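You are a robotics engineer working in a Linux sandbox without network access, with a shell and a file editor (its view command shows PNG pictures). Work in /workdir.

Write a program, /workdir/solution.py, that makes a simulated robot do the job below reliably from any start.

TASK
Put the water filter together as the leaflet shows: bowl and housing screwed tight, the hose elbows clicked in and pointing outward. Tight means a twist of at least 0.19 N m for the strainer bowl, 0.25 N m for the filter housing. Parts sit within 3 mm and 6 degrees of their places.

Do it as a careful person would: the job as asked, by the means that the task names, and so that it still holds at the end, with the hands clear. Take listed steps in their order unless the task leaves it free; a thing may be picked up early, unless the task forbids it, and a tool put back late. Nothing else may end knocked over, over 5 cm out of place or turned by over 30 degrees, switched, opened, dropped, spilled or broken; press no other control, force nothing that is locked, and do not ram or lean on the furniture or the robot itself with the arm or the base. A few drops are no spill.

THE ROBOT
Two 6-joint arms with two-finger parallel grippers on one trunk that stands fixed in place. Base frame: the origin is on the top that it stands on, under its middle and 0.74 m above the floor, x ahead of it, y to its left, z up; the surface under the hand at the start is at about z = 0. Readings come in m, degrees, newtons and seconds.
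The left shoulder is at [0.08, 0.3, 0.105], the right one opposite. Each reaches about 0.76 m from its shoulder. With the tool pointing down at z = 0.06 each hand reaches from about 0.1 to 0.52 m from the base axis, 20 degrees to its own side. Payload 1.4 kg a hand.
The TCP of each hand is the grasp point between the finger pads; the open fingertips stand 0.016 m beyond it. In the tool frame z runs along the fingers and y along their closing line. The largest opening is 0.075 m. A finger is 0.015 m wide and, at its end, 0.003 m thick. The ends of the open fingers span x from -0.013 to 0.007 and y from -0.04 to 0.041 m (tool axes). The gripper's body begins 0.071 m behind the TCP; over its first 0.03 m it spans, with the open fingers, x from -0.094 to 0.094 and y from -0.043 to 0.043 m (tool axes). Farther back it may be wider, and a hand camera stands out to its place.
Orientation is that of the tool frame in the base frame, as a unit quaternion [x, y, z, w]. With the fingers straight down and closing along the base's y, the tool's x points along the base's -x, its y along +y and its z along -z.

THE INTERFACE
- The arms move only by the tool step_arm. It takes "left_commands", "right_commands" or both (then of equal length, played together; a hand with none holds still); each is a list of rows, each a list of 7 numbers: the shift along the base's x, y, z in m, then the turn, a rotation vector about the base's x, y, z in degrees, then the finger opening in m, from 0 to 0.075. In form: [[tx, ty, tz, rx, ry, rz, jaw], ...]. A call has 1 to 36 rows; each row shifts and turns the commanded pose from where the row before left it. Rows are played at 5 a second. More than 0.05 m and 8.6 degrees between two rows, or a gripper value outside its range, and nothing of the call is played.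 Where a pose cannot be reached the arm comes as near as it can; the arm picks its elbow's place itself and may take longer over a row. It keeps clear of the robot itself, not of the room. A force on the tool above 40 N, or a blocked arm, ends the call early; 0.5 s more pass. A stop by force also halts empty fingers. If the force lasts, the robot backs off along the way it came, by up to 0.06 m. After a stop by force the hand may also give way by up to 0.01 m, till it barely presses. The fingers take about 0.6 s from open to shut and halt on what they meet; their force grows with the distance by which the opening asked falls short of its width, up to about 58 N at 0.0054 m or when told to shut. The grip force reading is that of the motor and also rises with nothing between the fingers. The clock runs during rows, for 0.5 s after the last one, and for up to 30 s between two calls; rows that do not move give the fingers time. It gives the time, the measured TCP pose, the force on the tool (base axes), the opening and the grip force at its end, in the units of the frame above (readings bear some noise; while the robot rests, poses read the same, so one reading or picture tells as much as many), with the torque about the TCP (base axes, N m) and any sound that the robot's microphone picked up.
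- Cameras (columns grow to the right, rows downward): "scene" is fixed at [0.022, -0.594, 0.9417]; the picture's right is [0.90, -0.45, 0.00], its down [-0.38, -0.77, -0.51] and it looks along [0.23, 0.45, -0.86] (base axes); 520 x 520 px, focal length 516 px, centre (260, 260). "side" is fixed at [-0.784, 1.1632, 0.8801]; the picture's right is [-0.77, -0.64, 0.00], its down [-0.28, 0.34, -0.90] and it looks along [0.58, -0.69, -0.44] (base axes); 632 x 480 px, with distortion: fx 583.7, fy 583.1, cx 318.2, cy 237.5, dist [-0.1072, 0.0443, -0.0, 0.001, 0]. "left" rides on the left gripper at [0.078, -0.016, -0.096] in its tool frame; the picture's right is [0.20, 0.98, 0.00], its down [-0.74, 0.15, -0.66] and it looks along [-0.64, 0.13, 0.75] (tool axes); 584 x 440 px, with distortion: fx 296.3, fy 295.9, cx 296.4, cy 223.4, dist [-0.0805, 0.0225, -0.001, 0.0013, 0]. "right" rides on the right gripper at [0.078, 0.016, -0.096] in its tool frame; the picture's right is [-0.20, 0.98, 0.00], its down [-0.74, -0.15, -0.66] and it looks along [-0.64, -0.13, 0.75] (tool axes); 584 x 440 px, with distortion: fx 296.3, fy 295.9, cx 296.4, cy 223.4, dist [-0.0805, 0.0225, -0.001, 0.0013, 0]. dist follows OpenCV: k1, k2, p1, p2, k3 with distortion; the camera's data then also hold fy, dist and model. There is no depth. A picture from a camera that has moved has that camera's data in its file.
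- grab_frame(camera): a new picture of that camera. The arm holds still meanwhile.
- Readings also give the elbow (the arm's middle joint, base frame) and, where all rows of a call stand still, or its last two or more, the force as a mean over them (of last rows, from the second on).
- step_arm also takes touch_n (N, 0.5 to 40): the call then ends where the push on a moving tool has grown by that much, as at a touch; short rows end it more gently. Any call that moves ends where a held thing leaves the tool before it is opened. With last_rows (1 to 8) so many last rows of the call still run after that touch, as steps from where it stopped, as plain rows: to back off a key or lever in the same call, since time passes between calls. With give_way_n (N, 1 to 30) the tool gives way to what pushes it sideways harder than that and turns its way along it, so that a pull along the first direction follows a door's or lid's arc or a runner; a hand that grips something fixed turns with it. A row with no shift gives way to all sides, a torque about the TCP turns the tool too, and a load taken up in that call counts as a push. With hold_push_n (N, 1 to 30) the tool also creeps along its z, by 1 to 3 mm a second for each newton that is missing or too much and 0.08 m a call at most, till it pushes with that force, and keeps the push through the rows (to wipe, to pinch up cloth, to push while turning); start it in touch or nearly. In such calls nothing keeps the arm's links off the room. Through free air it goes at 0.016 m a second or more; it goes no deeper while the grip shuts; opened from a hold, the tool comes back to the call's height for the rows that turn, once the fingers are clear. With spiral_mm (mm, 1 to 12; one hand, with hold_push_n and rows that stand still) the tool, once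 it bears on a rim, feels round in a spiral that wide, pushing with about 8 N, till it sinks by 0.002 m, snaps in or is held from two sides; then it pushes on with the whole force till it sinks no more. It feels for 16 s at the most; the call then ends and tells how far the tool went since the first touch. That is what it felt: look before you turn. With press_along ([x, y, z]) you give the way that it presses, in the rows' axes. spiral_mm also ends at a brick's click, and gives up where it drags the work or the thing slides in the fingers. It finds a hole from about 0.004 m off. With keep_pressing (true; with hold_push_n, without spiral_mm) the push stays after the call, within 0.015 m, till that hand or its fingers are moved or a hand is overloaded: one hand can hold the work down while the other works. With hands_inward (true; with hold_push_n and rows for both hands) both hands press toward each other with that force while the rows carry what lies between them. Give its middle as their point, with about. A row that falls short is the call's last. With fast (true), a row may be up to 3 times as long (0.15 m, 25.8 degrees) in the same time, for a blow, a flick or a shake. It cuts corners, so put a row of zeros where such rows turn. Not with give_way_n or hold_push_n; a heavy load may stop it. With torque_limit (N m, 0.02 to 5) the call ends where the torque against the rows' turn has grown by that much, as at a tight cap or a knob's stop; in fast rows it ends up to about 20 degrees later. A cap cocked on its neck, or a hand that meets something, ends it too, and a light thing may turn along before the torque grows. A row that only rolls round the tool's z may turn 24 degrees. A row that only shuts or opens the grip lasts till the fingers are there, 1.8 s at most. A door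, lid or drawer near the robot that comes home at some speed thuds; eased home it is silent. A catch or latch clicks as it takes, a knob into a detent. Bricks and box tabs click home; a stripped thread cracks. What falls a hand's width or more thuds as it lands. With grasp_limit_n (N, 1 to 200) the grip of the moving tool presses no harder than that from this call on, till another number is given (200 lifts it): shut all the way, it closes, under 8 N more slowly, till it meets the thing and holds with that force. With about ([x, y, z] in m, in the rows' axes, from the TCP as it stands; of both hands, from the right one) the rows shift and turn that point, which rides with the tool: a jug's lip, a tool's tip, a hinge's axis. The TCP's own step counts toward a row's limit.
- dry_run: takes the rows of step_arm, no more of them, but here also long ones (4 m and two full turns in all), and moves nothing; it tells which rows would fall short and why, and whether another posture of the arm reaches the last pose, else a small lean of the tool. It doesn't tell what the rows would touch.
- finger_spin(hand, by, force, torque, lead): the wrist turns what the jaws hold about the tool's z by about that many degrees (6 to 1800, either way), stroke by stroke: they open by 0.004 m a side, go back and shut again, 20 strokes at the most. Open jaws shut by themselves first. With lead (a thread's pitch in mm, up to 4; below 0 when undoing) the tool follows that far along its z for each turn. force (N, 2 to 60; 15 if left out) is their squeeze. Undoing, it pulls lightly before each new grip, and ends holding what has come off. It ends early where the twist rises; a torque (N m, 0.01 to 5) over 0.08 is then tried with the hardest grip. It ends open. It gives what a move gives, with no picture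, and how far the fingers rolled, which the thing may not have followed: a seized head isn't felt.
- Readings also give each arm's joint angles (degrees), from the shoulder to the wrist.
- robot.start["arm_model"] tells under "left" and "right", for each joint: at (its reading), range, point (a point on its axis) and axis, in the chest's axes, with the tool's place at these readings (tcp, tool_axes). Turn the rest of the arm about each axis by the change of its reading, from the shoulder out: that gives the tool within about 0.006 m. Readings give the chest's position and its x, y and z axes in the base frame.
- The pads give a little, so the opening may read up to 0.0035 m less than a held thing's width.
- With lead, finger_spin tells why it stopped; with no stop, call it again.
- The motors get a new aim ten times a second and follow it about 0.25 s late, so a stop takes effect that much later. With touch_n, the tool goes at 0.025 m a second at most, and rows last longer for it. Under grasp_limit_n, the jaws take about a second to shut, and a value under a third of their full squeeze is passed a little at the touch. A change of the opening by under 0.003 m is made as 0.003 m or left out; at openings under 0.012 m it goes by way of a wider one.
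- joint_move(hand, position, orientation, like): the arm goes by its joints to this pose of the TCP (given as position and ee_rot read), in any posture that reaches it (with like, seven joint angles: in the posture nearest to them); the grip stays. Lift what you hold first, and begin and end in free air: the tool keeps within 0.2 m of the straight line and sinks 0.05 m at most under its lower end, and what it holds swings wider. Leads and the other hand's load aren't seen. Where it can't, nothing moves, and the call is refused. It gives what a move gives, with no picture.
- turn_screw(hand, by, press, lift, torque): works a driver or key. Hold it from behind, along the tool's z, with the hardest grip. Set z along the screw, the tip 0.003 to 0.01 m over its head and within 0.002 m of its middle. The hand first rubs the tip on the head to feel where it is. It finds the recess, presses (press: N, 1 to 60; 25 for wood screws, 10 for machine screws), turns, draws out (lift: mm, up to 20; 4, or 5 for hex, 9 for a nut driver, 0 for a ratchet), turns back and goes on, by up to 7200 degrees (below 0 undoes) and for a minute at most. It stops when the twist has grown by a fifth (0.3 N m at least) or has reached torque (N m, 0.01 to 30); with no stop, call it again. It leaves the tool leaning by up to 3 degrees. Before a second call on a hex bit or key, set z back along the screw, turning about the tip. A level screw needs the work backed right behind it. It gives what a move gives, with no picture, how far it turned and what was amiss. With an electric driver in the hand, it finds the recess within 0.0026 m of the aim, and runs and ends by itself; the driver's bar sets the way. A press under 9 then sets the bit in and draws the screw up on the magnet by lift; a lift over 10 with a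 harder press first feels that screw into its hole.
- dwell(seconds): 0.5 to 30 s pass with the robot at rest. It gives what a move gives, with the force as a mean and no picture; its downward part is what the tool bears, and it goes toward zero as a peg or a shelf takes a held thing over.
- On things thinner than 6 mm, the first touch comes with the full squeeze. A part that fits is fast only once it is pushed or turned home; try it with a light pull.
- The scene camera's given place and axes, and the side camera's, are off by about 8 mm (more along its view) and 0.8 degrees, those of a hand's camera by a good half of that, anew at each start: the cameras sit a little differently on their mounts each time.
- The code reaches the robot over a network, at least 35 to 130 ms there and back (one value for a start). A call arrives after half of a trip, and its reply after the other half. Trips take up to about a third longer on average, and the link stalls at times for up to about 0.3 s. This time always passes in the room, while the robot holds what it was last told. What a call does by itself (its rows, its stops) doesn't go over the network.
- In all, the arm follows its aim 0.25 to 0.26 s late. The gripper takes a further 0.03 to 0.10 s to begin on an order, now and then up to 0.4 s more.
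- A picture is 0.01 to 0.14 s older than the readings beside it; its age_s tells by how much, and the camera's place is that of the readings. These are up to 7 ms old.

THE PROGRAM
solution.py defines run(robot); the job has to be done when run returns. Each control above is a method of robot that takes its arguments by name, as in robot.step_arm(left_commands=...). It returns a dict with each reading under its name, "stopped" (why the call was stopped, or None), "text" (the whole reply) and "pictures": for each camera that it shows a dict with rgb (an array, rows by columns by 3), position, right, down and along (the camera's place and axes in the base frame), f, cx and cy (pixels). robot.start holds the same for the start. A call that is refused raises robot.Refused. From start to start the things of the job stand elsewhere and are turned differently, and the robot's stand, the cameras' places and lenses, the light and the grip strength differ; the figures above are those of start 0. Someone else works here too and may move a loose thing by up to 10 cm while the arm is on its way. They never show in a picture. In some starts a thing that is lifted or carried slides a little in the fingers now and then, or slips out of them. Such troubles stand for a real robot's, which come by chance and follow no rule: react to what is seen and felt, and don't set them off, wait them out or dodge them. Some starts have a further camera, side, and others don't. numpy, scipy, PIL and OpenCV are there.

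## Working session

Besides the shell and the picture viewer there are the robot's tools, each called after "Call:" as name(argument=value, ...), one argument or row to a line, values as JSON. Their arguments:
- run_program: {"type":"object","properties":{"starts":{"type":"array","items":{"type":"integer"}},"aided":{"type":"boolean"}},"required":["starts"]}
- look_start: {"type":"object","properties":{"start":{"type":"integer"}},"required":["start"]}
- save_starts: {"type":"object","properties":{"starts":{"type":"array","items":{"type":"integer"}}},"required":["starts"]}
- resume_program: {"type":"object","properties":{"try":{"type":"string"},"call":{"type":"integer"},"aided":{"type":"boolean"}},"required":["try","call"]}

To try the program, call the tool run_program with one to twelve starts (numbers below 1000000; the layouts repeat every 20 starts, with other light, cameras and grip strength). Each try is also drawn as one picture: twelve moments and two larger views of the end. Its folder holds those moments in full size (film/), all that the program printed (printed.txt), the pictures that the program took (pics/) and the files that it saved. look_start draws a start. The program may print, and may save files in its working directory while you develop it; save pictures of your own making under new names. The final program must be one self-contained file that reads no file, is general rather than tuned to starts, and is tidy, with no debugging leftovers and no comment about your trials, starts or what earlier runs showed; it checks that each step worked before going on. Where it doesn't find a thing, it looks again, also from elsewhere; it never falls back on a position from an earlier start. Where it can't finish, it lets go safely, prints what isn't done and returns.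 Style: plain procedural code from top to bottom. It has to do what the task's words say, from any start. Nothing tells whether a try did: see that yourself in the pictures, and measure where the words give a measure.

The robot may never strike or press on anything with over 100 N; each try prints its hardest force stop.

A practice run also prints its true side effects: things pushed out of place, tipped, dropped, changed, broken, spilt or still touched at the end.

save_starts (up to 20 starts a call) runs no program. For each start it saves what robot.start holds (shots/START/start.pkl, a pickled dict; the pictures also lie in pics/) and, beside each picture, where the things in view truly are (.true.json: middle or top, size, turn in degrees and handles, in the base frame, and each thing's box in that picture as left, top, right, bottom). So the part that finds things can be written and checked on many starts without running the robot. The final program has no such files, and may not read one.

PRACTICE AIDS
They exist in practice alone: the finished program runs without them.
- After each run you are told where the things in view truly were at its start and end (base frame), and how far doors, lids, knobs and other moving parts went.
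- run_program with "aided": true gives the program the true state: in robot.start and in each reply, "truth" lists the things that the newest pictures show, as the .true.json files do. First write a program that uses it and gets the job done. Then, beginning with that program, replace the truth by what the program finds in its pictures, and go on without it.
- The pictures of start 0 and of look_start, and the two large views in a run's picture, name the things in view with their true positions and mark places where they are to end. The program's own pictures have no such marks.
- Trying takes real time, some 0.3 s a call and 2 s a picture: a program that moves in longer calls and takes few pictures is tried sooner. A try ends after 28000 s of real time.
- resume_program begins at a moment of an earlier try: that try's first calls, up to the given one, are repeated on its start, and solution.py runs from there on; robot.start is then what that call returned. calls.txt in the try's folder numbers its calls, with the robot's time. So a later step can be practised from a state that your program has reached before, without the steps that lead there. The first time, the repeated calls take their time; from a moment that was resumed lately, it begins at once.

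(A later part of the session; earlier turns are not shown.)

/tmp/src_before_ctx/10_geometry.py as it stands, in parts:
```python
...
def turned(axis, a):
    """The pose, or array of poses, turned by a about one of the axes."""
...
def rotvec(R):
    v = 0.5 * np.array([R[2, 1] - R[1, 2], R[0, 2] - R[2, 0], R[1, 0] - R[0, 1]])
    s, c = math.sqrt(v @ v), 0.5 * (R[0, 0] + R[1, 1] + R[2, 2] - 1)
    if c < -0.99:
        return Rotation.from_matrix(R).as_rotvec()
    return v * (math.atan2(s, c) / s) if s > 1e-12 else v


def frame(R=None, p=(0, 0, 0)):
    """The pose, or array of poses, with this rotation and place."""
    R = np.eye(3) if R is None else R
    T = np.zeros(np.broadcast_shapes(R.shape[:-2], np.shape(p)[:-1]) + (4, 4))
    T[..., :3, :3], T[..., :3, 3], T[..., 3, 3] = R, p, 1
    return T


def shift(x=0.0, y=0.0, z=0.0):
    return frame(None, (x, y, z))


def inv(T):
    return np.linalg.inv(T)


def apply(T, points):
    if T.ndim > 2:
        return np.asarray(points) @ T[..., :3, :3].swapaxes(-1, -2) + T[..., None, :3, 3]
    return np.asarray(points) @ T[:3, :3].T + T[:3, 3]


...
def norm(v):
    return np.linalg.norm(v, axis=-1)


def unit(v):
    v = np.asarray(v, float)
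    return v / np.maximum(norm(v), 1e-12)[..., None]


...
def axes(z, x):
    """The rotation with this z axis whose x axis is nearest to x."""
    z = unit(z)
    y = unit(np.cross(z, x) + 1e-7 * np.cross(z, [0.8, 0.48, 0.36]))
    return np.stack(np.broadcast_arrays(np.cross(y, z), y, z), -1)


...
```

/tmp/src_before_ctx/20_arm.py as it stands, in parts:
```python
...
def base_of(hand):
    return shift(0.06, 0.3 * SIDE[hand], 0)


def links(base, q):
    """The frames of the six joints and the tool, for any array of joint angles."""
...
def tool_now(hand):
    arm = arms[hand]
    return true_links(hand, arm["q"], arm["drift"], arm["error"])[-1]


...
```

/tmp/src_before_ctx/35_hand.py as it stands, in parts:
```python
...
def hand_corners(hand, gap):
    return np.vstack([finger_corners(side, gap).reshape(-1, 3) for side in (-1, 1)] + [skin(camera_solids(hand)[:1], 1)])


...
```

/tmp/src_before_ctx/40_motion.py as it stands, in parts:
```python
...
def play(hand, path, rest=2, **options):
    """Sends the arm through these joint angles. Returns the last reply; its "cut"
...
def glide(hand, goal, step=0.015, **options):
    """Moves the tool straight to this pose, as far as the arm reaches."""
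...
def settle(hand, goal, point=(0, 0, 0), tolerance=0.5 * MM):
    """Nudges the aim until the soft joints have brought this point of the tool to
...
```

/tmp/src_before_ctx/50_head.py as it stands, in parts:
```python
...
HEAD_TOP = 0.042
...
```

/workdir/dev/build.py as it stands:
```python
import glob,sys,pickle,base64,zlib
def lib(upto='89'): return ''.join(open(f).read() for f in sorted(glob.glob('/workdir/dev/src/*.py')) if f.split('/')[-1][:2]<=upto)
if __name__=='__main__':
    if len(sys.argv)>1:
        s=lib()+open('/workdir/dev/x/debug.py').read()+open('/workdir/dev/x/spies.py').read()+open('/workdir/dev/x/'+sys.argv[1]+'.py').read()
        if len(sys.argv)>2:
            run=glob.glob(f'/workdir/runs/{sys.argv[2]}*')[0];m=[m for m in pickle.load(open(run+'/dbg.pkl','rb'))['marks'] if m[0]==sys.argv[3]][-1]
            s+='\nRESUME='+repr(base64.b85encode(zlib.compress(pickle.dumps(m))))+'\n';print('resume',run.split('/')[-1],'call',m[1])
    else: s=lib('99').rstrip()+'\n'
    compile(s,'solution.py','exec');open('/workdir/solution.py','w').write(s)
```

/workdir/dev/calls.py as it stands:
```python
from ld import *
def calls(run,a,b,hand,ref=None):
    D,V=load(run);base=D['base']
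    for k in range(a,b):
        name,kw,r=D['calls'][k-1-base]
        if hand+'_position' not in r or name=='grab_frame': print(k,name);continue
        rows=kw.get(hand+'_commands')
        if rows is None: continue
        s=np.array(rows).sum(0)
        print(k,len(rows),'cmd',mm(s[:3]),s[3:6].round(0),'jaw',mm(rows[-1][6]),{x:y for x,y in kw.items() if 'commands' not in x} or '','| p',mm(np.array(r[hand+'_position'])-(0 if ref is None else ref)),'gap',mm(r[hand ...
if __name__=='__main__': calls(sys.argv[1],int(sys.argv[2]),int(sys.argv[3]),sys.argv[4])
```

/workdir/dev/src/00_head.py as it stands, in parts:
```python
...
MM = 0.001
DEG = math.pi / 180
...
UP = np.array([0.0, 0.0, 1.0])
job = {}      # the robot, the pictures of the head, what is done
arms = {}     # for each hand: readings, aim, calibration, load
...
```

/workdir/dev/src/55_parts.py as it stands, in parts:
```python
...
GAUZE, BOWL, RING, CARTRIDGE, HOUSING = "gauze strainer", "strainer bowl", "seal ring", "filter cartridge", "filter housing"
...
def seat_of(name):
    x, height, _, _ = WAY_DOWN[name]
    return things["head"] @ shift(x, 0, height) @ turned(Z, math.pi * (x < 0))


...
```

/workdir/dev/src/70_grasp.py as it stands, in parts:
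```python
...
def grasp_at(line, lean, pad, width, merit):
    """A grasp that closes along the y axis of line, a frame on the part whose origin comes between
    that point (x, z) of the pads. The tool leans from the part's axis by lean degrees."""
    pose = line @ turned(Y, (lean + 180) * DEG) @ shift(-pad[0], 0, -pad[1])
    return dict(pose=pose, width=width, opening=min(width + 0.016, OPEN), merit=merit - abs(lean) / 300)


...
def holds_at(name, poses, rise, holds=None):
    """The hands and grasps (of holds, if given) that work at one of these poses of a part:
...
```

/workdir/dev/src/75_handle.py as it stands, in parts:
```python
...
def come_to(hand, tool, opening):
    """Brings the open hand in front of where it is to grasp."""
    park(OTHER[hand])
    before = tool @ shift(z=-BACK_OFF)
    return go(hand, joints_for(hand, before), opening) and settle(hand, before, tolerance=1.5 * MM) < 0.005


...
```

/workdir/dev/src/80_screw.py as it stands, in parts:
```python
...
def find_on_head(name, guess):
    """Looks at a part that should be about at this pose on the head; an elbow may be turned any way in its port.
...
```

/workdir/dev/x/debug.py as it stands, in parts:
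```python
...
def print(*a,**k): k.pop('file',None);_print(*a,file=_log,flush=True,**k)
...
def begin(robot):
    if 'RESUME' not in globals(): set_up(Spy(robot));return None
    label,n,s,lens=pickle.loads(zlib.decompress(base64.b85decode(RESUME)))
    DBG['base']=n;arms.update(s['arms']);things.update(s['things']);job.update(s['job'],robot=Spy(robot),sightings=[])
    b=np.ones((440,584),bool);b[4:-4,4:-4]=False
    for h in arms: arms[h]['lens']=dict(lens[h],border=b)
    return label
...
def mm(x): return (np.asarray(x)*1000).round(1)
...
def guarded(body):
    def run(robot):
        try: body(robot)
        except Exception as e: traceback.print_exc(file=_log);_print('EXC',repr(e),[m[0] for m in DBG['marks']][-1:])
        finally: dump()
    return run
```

```bash
cd /workdir/dev; cut -c1-420 ../runs/023_start10/log.txt; python3 calls.py 023_start10 284 365 left | cut -c1-200 | head -50;  python3 calls.py 023_start10 284 365 right | cut -c1-200 | head -60
```

```text
  find_on_head seal ring [ 0.1 -0.2  7.9] [-13.2  -4.2  -0. ]
press with right [np.float64(0.65), np.float64(0.63), np.float64(0.62), np.float64(0.61), np.float64(0.59)]
True
before tcp [-1.3 -0.2 65.7] tip 49.7 F [-0.4  1.4 -0.3] 
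creep [ 0.   0.5 -0.1] 746.5 None ['time: 746.5']
 now tcp [-2.1 -0.4 61. ] tip 44.9 F [-0.1 -0.3  0. ] 
 up tcp [-0.8 -0.8 58.9] tip 42.8 F [0.2 0.3 0.6] 
creep [-0.5  0.7  0. ] 749.5 None ['time: 749.5']
 now tcp [-1.6 -0.8 59.9] tip 43.8 F [1.4 0.6 0.3] 
 up tcp [-0.5  1.  59.8] tip 43.7 F [0.2 0.4 0.1] 
creep [ 0.   0.1 -0. ] 754.7 None ['time: 754.7']
 now tcp [-0.9  0.2 60.3] tip 44.2 F [ 1.  -0.6  0.2] 
 up tcp [-1.4  0.3 58.3] tip 42.1 F [0.6 0.6 0.6] 
creep [ 0.   0.3 -1.2] 764.8 None ['time: 764.8']
 now tcp [-0.3  0.5 57.9] tip 41.9 F [ 0.8  0.3 -0.7] 
 up tcp [-0.2  0.1 59.7] tip 43.7 F [-0.6 -0.5 -0.4] 
creep [ 0.1  0.8 -0.6] 775.0 None ['time: 775.0']
 now tcp [-1.  -0.4 59.4] tip 43.3 F [ 0.5 -0.7 -0.7] 
 up tcp [-2.2  0.8 59. ] tip 43.0 F [0.6 0.5 0.4] 
creep [-0.8 -0.6 -1.9] 785.0 None ['time: 785.0']
 now tcp [-0.1 -0.9 57.6] tip 41.5 F [ 0.3 -0.7 -0.2] 
 up tcp [-1.2  0.1 60.1] tip 44.0 F [-0.6 -0.6 -0.7] 
  find_on_head seal ring [-0.1 -0.2  7.7] [-11.6  -4.9  -0. ]
over tcp [-0.8 -0.5 45. ] tip 29.0 F [-0.3  0.2  0.6] 
   [ 353 stop: stopped in row 5 (right hand): the force on the tool changed by as much as was asked; the   ]
down tcp [-1.1 -0.8 33.3] tip 17.3 F [-0.4 -0.1  0.2] ['time: 816.3', "stopped in row 5 (right hand): the force on the tool changed by as much as was asked; the commanded pose now lies on the row's line, as far along as the tool got"]
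   [ 354 stop: stopped in row 2 (right hand): the force on the tool changed by as much as was asked; the   ]
down tcp [-0.3 -1.  31.9] tip 15.8 F [-0.2  0.5 -0.2] ['time: 817.3', "stopped in row 2 (right hand): the force on the tool changed by as much as was asked; the commanded pose now lies on the row's line, as far along as the tool got"]
   [ 355 stop: stopped in row 4 (right hand): the force on the tool changed by as much as was asked; the   ]
down tcp [-1.  -0.8 29.1] tip 13.1 F [-0.7  0.  -1. ] ['time: 818.8', "stopped in row 4 (right hand): the force on the tool changed by as much as was asked; the commanded pose now lies on the row's line, as far along as the tool got"]
   [ 356 stop: stopped in row 3 (right hand): the force on the tool changed by as much as was asked; the   ]
down tcp [-1.2 -1.1 28.6] tip 12.6 F [ 1.   1.  -0.1] ['time: 820.0', "stopped in row 3 (right hand): the force on the tool changed by as much as was asked; the commanded pose now lies on the row's line, as far along as the tool got"]
  find_on_head seal ring [0.2 0.2 7.2] [ -0.1 -11.8   0. ]
284 grab_frame
339 grab_frame
341 grab_frame
360 grab_frame
362 grab_frame
284 grab_frame
285 6 cmd [-1.7  0.5 15. ] [-2.  6. 19.] jaw 0.0  | p [264.5 -53.5 103.2] gap 0.0 g 0.1 F [-0.73, -0.89, -0.66] T [0.0, -0.05, -0.01]  
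286 4 cmd [0. 0. 0.] [0. 0. 0.] jaw 49.0 {'grasp_limit_n': 30} | p [264.4 -53.5 103.3] gap 48.8 g 0.1 F [-0.19, -0.09, 0.12] T [0.01, -0.03, 0.03]  
287 28 cmd [30.5 16.2  4.1] [ -2.  24. 126.] jaw 49.0  | p [296.4 -37.6 108.2] gap 48.8 g 0.1 F [0.13, 0.18, 0.05] T [0.0, 0.0, -0.03]  
288 2 cmd [-1.5  0.  -0.4] [0. 0. 0.] jaw 49.0  | p [294.7 -37.3 108.5] gap 48.8 g 0.1 F [-0.4, 1.4, -0.3] T [0.0, -0.01, 0.03]  
289 2 cmd [ 0.2 -0.3 -5.7] [ 0. -0. -0.] jaw 49.0  | p [294.6 -37.6 101.7] gap 48.8 g 0.1 F [0.5, 0.5, 0.3] T [0.01, 0.03, 0.04]  
290 2 cmd [ 0.4 -0.1  1. ] [ 0. -0. -0.] jaw 49.0  | p [294.6 -37.6 101.8] gap 48.8 g 0.0 F [0.7, 0.0, 0.0] T [0.0, -0.03, 0.02]  
291 2 cmd [ 0.4 -0.1  1. ] [ 0. -0. -0.] jaw 49.0  | p [294.9 -37.9 102.2] gap 48.8 g 0.1 F [0.0, -1.2, -0.3] T [-0.01, -0.03, 0.01]  
292 2 cmd [ 0.5 -0.1  0.6] [ 0. -0. -0.] jaw 49.0  | p [295.5 -37.2 103.5] gap 48.8 g 0.1 F [0.4, 0.1, 0.2] T [0.03, 0.02, 0.01]  
293 2 cmd [-0.1 -0.8 -0.7] [-0.  0. -0.] jaw 49.0  | p [295.8 -37.9 103. ] gap 48.8 g 0.0 F [0.3, -0.6, 0.6] T [-0.01, -0.02, 0.02]  
294 2 cmd [-0.6  0.1 -0.2] [ 0.  0. -0.] jaw 49.0  | p [295.4 -38.4 102.5] gap 48.8 g 0.0 F [-0.2, 0.4, 0.5] T [0.03, 0.0, -0.01]  
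295 2 cmd [-0.1  0.4  0.3] [0. 0. 0.] jaw 49.0  | p [294.8 -38.1 102. ] gap 48.8 g 0.0 F [0.6, 0.1, 0.1] T [0.0, 0.03, 0.01]  
296 2 cmd [ 0.8 -0.1  0.8] [-0. -0. -0.] jaw 49.0  | p [295.6 -37.9 103.9] gap 48.8 g 0.0 F [-0.4, -0.3, -0.6] T [-0.01, -0.04, -0.04]  
297 1 cmd [0. 0. 0.] [0. 0. 0.] jaw 49.0 {'hold_push_n': 2, 'press_along': [0, 0, -1]} | p [295.6 -37.4 103.8] gap 48.8 g 0.1 F [-0.1, -0.3, 0.0] T [-0.02, 0.02, -0.01]  
298 3 cmd [ 0.4 -1.2 -1. ] [-0. -0. -0.] jaw 49.0  | p [295.2 -38.8 101.6] gap 48.8 g 0.1 F [0.15, 0.3, 0.61] T [0.01, -0.01, -0.01]  
299 2 cmd [0.9 0.2 1.2] [0. 0. 0.] jaw 49.0  | p [295.7 -38.7 102.7] gap 48.8 g 0.0 F [-1.3, -0.3, -0.3] T [0.01, 0.01, 0.0]  
300 1 cmd [0. 0. 0.] [0. 0. 0.] jaw 49.0 {'hold_push_n': 2, 'press_along': [0, 0, -1]} | p [295.2 -38.  102.7] gap 48.8 g 0.1 F [1.4, 0.6, 0.3] T [-0.02, -0.01, 0.03]  
301 3 cmd [ 0.9 -0.6  0.1] [0. 0. 0.] jaw 49.0  | p [297.  -39.1 102.6] gap 48.8 g 0.1 F [0.17, 0.43, 0.14] T [0.0, -0.01, -0.03]  
302 2 cmd [-1.   0.5  0.2] [-0. -0.  0.] jaw 49.0  | p [296.8 -39.  102.7] gap 48.8 g 0.0 F [-0.6, 0.0, -0.2] T [0.02, -0.03, -0.01]  
303 2 cmd [-1.7  1.3  0.1] [0. 0. 0.] jaw 49.0  | p [295.6 -38.2 102.6] gap 48.8 g 0.1 F [-0.1, -0.9, -1.0] T [0.01, 0.0, 0.02]  
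304 2 cmd [-0.5  0.5  0.2] [0. 0. 0.] jaw 49.0  | p [295.1 -37.8 103. ] gap 48.8 g 0.0 F [0.2, -0.4, -0.4] T [0.02, -0.01, 0.0]  
305 1 cmd [0. 0. 0.] [0. 0. 0.] jaw 49.0 {'hold_push_n': 2, 'press_along': [0, 0, -1]} | p [295.1 -37.7 103. ] gap 48.8 g 0.1 F [1.0, -0.6, 0.2] T [-0.02, 0.04, 0.0]  
306 3 cmd [-0.1  0.1 -0.2] [ 0. -0.  0.] jaw 49.0  | p [295.2 -37.2 101.1] gap 48.8 g 0.0 F [0.6, 0.65, 0.55] T [-0.03, 0.03, -0.01]  
307 2 cmd [-0.2 -0.4  1.7] [-0. -0. -0.] jaw 49.0  | p [295.3 -37.2 101.6] gap 48.8 g 0.0 F [0.4, 0.5, 0.2] T [0.01, 0.0, 0.02]  
308 2 cmd [-0.2 -0.5  1.2] [ 0.  0. -0.] jaw 49.0  | p [294.3 -38.5 102.4] gap 48.8 g 0.0 F [0.2, 0.1, -0.5] T [0.02, 0.01, 0.03]  
309 2 cmd [0.9 0.6 0.4] [ 0. -0.  0.] jaw 49.0  | p [294.7 -38.  102.6] gap 48.8 g 0.0 F [-1.0, 0.0, 0.0] T [0.02, 0.01, 0.03]  
310 2 cmd [ 1.  -0.3  0.2] [ 0. -0. -0.] jaw 49.0  | p [295.1 -38.2 102.6] gap 48.8 g 0.0 F [-0.2, -0.1, 0.3] T [0.01, -0.02, -0.01]  
311 2 cmd [ 0.9 -0.4  0.2] [-0. -0. -0.] jaw 49.0  | p [295.3 -38.4 102.5] gap 48.8 g 0.0 F [0.3, 0.1, 0.0] T [-0.02, 0.0, 0.0]  
312 2 cmd [ 0.7 -0.2  0.3] [-0. -0.  0.] jaw 49.0  | p [296.7 -37.8 104.2] gap 48.8 g 0.1 F [0.2, -0.7, 0.3] T [0.02, 0.01, 0.01]  
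313 2 cmd [-0.7 -0.8 -1.4] [-0.  0.  0.] jaw 49.0  | p [297.3 -38.4 104.2] gap 48.8 g 0.0 F [-1.4, -1.0, -0.4] T [-0.01, 0.01, -0.04]  
314 2 cmd [-1.3 -0.2 -1.4] [-0.  0. -0.] jaw 49.0  | p [295.8 -38.9 101.9] gap 48.8 g 0.0 F [-0.2, -0.4, 0.3] T [0.05, -0.03, 0.0]  
315 1 cmd [0. 0. 0.] [0. 0. 0.] jaw 49.0 {'hold_push_n': 2, 'press_along': [0, 0, -1]} | p [295.8 -38.6 100.7] gap 48.8 g 0.0 F [0.8, 0.3, -0.7] T [0.0, 0.02, -0.02]  
316 3 cmd [-0.5  0.7  2.1] [ 0.  0. -0.] jaw 49.0  | p [295.2 -38.6 102.5] gap 48.8 g 0.0 F [-0.6, -0.48, -0.4] T [-0.01, -0.01, -0.03]  
317 2 cmd [-0.   0.8  0.3] [0. 0. 0.] jaw 49.0  | p [295.4 -38.7 103.4] gap 48.8 g 0.2 F [0.4, -0.3, -1.5] T [0.0, 0.01, -0.02]  
318 2 cmd [ 0.5  0.2 -0.6] [-0. -0. -0.] jaw 49.0  | p [296.3 -38.3 102.3] gap 48.8 g 0.0 F [-1.3, -1.9, -1.3] T [0.06, -0.01, 0.0]  
319 2 cmd [-0.2 -0.3  0.5] [-0. -0.  0.] jaw 49.0  | p [295.8 -37.5 102.5] gap 48.8 g 0.0 F [-0.8, 0.9, 0.2] T [0.04, 0.0, 0.01]  
320 2 cmd [-0.6 -0.3  0.3] [-0.  0.  0.] jaw 49.0  | p [295.2 -39.  102.5] gap 48.8 g 0.0 F [0.0, -0.7, -1.3] T [0.01, 0.01, -0.02]  
321 2 cmd [0.3 0.9 0.3] [ 0. -0.  0.] jaw 49.0  | p [295.2 -37.7 103.8] gap 48.8 g 0.0 F [-0.9, -0.2, 0.2] T [0.02, -0.02, -0.01]  
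322 2 cmd [-0.1 -0.  -1. ] [-0.  0.  0.] jaw 49.0  | p [295.5 -37.8 103.8] gap 48.8 g 0.0 F [0.2, 0.1, 0.1] T [0.0, -0.02, -0.01]  
323 2 cmd [-0.2 -0.2 -1. ] [-0.  0.  0.] jaw 49.0  | p [294.9 -38.7 102.6] gap 48.8 g 0.0 F [0.0, -0.8, -0.9] T [0.0, -0.02, 0.02]  
324 2 cmd [0.5 0.7 0.2] [ 0. -0. -0.] jaw 49.0  | p [294.7 -38.7 102.7] gap 48.8 g 0.0 F [0.3, -0.7, 0.2] T [-0.01, -0.01, 0.03]  
325 1 cmd [0. 0. 0.] [0. 0. 0.] jaw 49.0 {'hold_push_n': 2, 'press_along': [0, 0, -1]} | p [294.8 -37.9 102.1] gap 48.8 g 0.0 F [0.5, -0.7, -0.7] T [0.01, 0.0, 0.0]  
326 3 cmd [ 0.5 -0.   0.7] [ 0. -0. -0.] jaw 49.0  | p [296.1 -36.8 101.8] gap 48.8 g 0.0 F [0.56, 0.47, 0.41] T [-0.01, 0.0, -0.02]  
327 2 cmd [-0.7 -1.2  1. ] [-0.  0.  0.] jaw 49.0  | p [295.3 -37.5 101.4] gap 48.8 g 0.1 F [0.1, -0.3, 0.4] T [0.0, 0.0, 0.02]  
328 2 cmd [-0.1 -0.4  1.4] [0. 0. 0.] jaw 49.0  | p [294.7 -38.2 101.9] gap 48.8 g 0.1 F [-0.6, 0.6, -0.6] T [0.0, 0.03, 0.0]  
329 2 cmd [0.5 0.4 0.9] [ 0. -0.  0.] jaw 49.0  | p [295.  -38.6 103. ] gap 48.8 g 0.1 F [0.4, 0.0, -0.6] T [0.01, 0.0, 0.02]  
330 2 cmd [ 0.4  0.6 -0.2] [-0.  0. -0.] jaw 49.0  | p [295.8 -37.8 105. ] gap 48.8 g 0.1 F [-0.6, -1.1, -0.1] T [-0.02, 0.01, 0.02]  
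331 2 cmd [-0.3 -0.3 -2.2] [-0.  0. -0.] jaw 49.0  | p [295.5 -37.9 103.7] gap 48.8 g 0.0 F [-0.3, -0.8, -1.3] T [0.02, 0.0, 0.04]  
332 2 cmd [ 0.2 -0.4 -1. ] [-0.  0.  0.] jaw 49.0  | p [295.7 -37.8 103.7] gap 48.8 g 0.0 F [0.1, -0.1, 0.2] T [-0.01, -0.02, -0.03]  
333 2 cmd [ 0.1 -0.5 -0.9] [-0.  0.  0.] jaw 49.0  | p [295.9 -37.6 103.2] gap 48.8 g 0.1 F [-0.5, -0.2, -0.2] T [0.0, 0.01, -0.01]  
334 2 cmd [-0.1 -0.8 -0.4] [-0.  0.  0.] jaw 49.0  | p [295.8 -38.9 102.2] gap 48.8 g 0.0 F [0.4, 0.5, 0.2] T [-0.02, -0.04, 0.0]  
335 1 cmd [0. 0. 0.] [0. 0. 0.] jaw 49.0 {'hold_push_n': 2, 'press_along': [0, 0, -1]} | p [295.  -39.5 100.3] gap 48.8 g 0.1 F [0.3, -0.7, -0.2] T [-0.02, 0.0, 0.02]  
336 3 cmd [1.  0.9 2.4] [ 0. -0. -0.] jaw 49.0  | p [296.1 -38.4 102.8] gap 48.8 g 0.1 F [-0.63, -0.57, -0.66] T [0.01, -0.01, -0.01]  
337 4 cmd [0. 0. 0.] [0. 0. 0.] jaw 0.0 {'grasp_limit_n': 30} | p [296.  -38.2 101.9] gap 0.0 g 42.2 F [0.11, 0.28, 0.24] T [0.05, 0.0, 0.01]  
338 20 cmd [-53.3  12.2 -23.5] [-22. -10.  73.] jaw 0.0  | p [243.3 -27.3  78.6] gap 0.0 g 42.2 F [-0.12, -1.15, 0.12] T [-0.01, 0.0, -0.01]  
339 grab_frame
340 13 cmd [ 90.8 -11.1  41.2] [45.  8. -8.] jaw 0.0  | p [333.9 -37.  119. ] gap 0.0 g 42.0 F [0.22, 0.4, 0.05] T [0.0, 0.0, -0.03]  
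341 grab_frame
342 4 cmd [0. 0. 0.] [0. 0. 0.] jaw 49.0 {'grasp_limit_n': 30} | p [334.  -37.5 119. ] gap 48.8 g 0.2 F [-0.02, -0.03, 0.08] T [-0.02, 0.01, -0.02]  
343 18 cmd [-38.6   0.  -12.5] [-26.  26. -61.] jaw 49.0  | p [295.1 -37.6 107.6] gap 48.8 g 0.1 F [-0.4, -0.68, -0.19] T [0.01, 0.01, 0.0]  Traceback (most recent call last):
  File "/workdir/dev/calls.py", line 11, in <module>
    if __name__=='__main__': calls(sys.argv[1],int(sys.argv[2]),int(sys.argv[3]),sys.argv[4])
                             ~~~~~^^^^^^^^^^^^^^^^^^^^^^^^^^^^^^^^^^^^^^^^^^^^^^^^^^^^^^^^^^^
  File "/workdir/dev/calls.py", line 5, in calls
    name,kw,r=D['calls'][k-1-base]
              ~~~~~~~~~~^^^^^^^^^^
IndexError: list index out of range
Traceback (most recent call last):
  File "/workdir/dev/calls.py", line 11, in <module>
    if __name__=='__main__': calls(sys.argv[1],int(sys.argv[2]),int(sys.argv[3]),sys.argv[4])
                             ~~~~~^^^^^^^^^^^^^^^^^^^^^^^^^^^^^^^^^^^^^^^^^^^^^^^^^^^^^^^^^^^
  File "/workdir/dev/calls.py", line 5, in calls
    name,kw,r=D['calls'][k-1-base]
              ~~~~~~~~~~^^^^^^^^^^
IndexError: list index out of range
```

```bash
cd /workdir/dev; cat > x/ringx.py <<'E'
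def tipz(hand): return apply(tool_now(hand),hand_corners(hand,0.049))[:,2].min()-HEAD_TOP
def show(hand,label,r=None):
    print(label,'tcp',mm(apply(inv(seat_of(RING)),tool_now(hand)[:3,3])),'tip',mm(tipz(hand)),'F',arms[hand]['force'].round(1),'' if r is None else [l[:150] for l in r['text'].split('\n') if not l.startswith(('left','right','chest','stopped in'))])
def press_ring(off,creep):
    seat=seat_of(RING);job['level']=0.0
    high=seat[:3,:3]@unit([-off[4],off[3],0])
    poses=frame(axes(UP,np.cross(high,UP)),seat[:3,3])@turned(Z,np.radians([0,180]))
    grasps=[dict(grasp_at(shift(z=0.004),lean,(0.001,0.016),0.049,1),opening=0.049) for lean in (0,-10,10,20)]
    holds=holds_at(RING,poses,0.03,[(1,hand,g,None,None) for hand in arms for g in grasps])
    _,hand,grasp,pose,_=holds[0];print('press with',hand,[round(float(h[0]),2) for h in holds])
    tool=pose@grasp['pose']
    come_to(hand,tool,grasp['opening'])
    for k in range(creep):
        glide(hand,shift(z=0.06)@tool);settle(hand,shift(z=0.06)@tool,tolerance=MM);a=tool_now(hand)
        r=play(hand,[arms[hand]['aim']],rest=5+k,hold_push_n=2+k,press_along=[0,0,-1]);arms[hand]['aim']=arms[hand]['q']
        print('creep',mm((tool_now(hand)-a)[:3,3]));show(hand,' now',r)
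    glide(hand,shift(z=0.022)@tool);settle(hand,shift(z=0.022)@tool);show(hand,'over')
    r=glide(hand,shift(z=-0.003)@tool,step=0.004,touch_n=8);show(hand,'down',r)
    glide(hand,shift(z=0.04)@tool)
def body(robot):
    begin(robot)
    for k in range(5):
        off=find_on_head(RING,seat_of(RING))
        if norm(off[:3])<0.002: break
        press_ring(off,4*(k==0))
run=guarded(body)
E
python3 build.py ringx 022_start10 'seal ring on'
```

```text
resume 022_start10 call 279
```

Call:
resume_program(
  try="022_start10",
  call=279,
  aided=true,
)

```text
start 10: the program ran to its end; ended at 826 s after 58 calls; force stops 0; side effects: none; picture: runs/024_start10/film.png
truly, at the start (base frame, m): gauze strainer middle [0.501, 0.365, 0.02], turned -176.0 degrees; seal ring middle [0.268, -0.236, 0.02], turned 95.0 degrees; filter cartridge middle [0.21, -0.106, 0.04], turned -75.0 degrees; strainer bowl middle [0.146, 0.146, 0.024], turned 158.0 degrees; filter housing middle [0.412, -0.172, 0.029], turned 135.0 degrees; hose elbow middle [0.303, 0.312, 0.008], turned -66.0 degrees; hose elbow middle [0.465, 0.136, 0.008], turned 105.0 degrees; elbow block middle [0.375, 0.29, 0.013], turned -90.0 degrees; seal rest middle [0.268, -0.236, 0.009], turned -85.0 degrees; filter leaflet middle [0.623, 0.012, 0.133], turned -91.0 degrees
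truly, at the end (base frame, m): gauze strainer middle [0.3, 0.048, 0.074], turned 128.0 degrees; seal ring middle [0.3, -0.046, 0.044], turned 75.0 degrees; filter cartridge middle [0.21, -0.106, 0.04], turned -75.0 degrees; strainer bowl middle [0.3, 0.048, 0.071], turned -29.0 degrees; filter housing middle [0.448, -0.129, 0.029], turned 153.0 degrees; hose elbow middle [0.303, 0.312, 0.008], turned -66.0 degrees; hose elbow middle [0.465, 0.136, 0.008], turned 105.0 degrees; seal rest middle [0.268, -0.236, 0.009], turned -85.0 degrees; elbow block middle [0.375, 0.29, 0.013], turned -90.0 degrees; filter leaflet middle [0.623, 0.012, 0.133], turned -91.0 degrees
```

```bash
cd /workdir/dev; cut -c1-320 ../runs/024_start10/log.txt
```

```text
  find_on_head seal ring [ 0.  -0.1  7.8] [-13.1  -4.2  -0. ]
press with left [0.63, 0.62, 0.61, 0.59, 0.58]
creep [ -0.2  -0.  -19.6]
 now tcp [-1.3 -1.5 60.8] tip 43.9 F [ 1.5 -1.9  1.1] ['time: 745.7']
creep [  0.1  -0.2 -22.7]
 now tcp [-1.  -1.1 57.3] tip 40.6 F [ 1.7 -2.2  0.9] ['time: 750.1']
creep [  0.6  -0.5 -27.5]
 now tcp [-1.6 -0.1 53. ] tip 36.2 F [ 1.2 -2.3  0.9] ['time: 755.7']
creep [  0.5  -0.5 -28.6]
 now tcp [-1.4 -0.3 51.4] tip 34.7 F [ 1.8 -2.6  1.1] ['time: 759.5']
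over tcp [-1.7 -0.7 42.2] tip 25.4 F [0.3 0.8 0.1] 
   [ 310 stop: stopped in row 8 (left hand): the force on the tool changed by as much as was asked; the c  ]
down tcp [-1.1 -2.  26.5] tip 9.7 F [-0.3  0.2  0.1] ['time: 770.1']
  find_on_head seal ring [0.4 0.2 6.2] [ 2.8 -7.2 -0. ]
press with right [0.65, 0.63, 0.61, 0.16]
over tcp [-0.2  0.6 41.3] tip 25.2 F [-0.3  0.6 -0.9] 
down tcp [-1.4  1.6 21.1] tip 4.9 F [-0.2  0.1  0.3] ['time: 811.9']
  find_on_head seal ring [ 0.4  0.4 -0.7] [-0.5 -0.8 -0. ]
```

```bash
cd /workdir/dev; cat > t44.py <<'E'
from ld import *
rng=np.random.default_rng(0)
q0=np.radians([-53,23,-9,-21,15,66]);B=base_of('left');T0=links(B,q0)[-1]
d=lambda A,C: np.r_[(C[:3,3]-A[:3,3]),rotvec(C[:3,:3]@A[:3,:3].T)]
J=np.array([d(T0,links(B,q0+1e-6*e)[-1]) for e in np.eye(6)]).T/1e-6;Ji=np.linalg.inv(J)
b=np.radians([.11,.14,.157,.152,.184,.184]);N=4000
def noise(s): return (rng.normal(size=(N,6))*np.r_[[s*MM]*3,[s*0.28*DEG]*3])@Ji.T
def step(q,aim,s): 
    a=aim+noise(s);return np.clip(q,a-b,a+b)
for s in (0.6,0.75):
  for gains in ([1]*8,[1]+[.7]*7,[1]+[.5]*7,[.8,.6,.5,.4,.4,.4,.4,.4],[.7]*8,[.5]*8):
    aim=rng.normal(size=(N,6))*0.25*DEG;q=step(aim+rng.normal(size=(N,6)),aim,s);res=[];done=np.zeros(N,bool);n=np.zeros(N);dq=[]
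    for g in gains:
        x=q@J.T;off=norm(x[:,:3]*[1,1,.4])+0.02*norm(x[:,3:]);done|=off<0.6*MM
        a2=aim-g*q;q2=step(q,a2,s);dq.append(((q2-q+g*q)@J.T)[~done]);aim=np.where(done[:,None],aim,a2);q=np.where(done[:,None],q,q2);n+=~done
    x=q@J.T
    # next move: down 12 mm
    down=Ji@[0,0,-0.012,0,0,0];q3=step(q,aim+down,s);x3=(q3-down)@J.T
    print(s,gains[:3],'calls',n.mean().round(1),'done',done.mean().round(2),'lateral rms',mm(np.sqrt((x[:,:2]**2).sum(1).mean())),'next',mm(x3[:,:2].mean(0)),mm(x3[:,:2].std(0)),'resid',mm(np.vstack(dq).std(0)[:3]))
E
python3 t44.py
```

```text
0.6 [1, 1, 1] calls 5.4 done 0.66 lateral rms 0.7 next [ 0. -0.] [0.7 0.8] resid [0.8 0.8 1. ]
0.6 [1, 0.7, 0.7] calls 5.2 done 0.71 lateral rms 0.6 next [-0. -0.] [0.7 0.7] resid [0.8 0.8 0.9]
0.6 [1, 0.5, 0.5] calls 5.5 done 0.7 lateral rms 0.6 next [ 0. -0.] [0.6 0.7] resid [0.7 0.8 0.9]
0.6 [0.8, 0.6, 0.5] calls 5.2 done 0.72 lateral rms 0.5 next [ 0. -0.] [0.6 0.7] resid [0.7 0.8 0.9]
0.6 [0.7, 0.7, 0.7] calls 5.1 done 0.72 lateral rms 0.6 next [ 0. -0.] [0.7 0.7] resid [0.8 0.8 0.9]
0.6 [0.5, 0.5, 0.5] calls 5.2 done 0.73 lateral rms 0.5 next [ 0. -0.] [0.6 0.7] resid [0.7 0.8 0.9]
0.75 [1, 1, 1] calls 6.2 done 0.46 lateral rms 0.9 next [ 0. -0.] [0.9 1. ] resid [0.9 1.  1.1]
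0.75 [1, 0.7, 0.7] calls 6.0 done 0.52 lateral rms 0.8 next [ 0. -0.] [0.8 0.9] resid [0.9 0.9 1.1]
0.75 [1, 0.5, 0.5] calls 6.1 done 0.53 lateral rms 0.8 next [ 0. -0.] [0.8 0.8] resid [0.9 0.9 1.1]
0.75 [0.8, 0.6, 0.5] calls 5.9 done 0.57 lateral rms 0.7 next [ 0. -0.] [0.8 0.8] resid [0.9 0.9 1.1]
0.75 [0.7, 0.7, 0.7] calls 5.9 done 0.54 lateral rms 0.8 next [ 0. -0.] [0.8 0.9] resid [0.9 0.9 1.1]
0.75 [0.5, 0.5, 0.5] calls 6.0 done 0.55 lateral rms 0.7 next [ 0. -0.] [0.7 0.8] resid [0.9 0.9 1.1]
```

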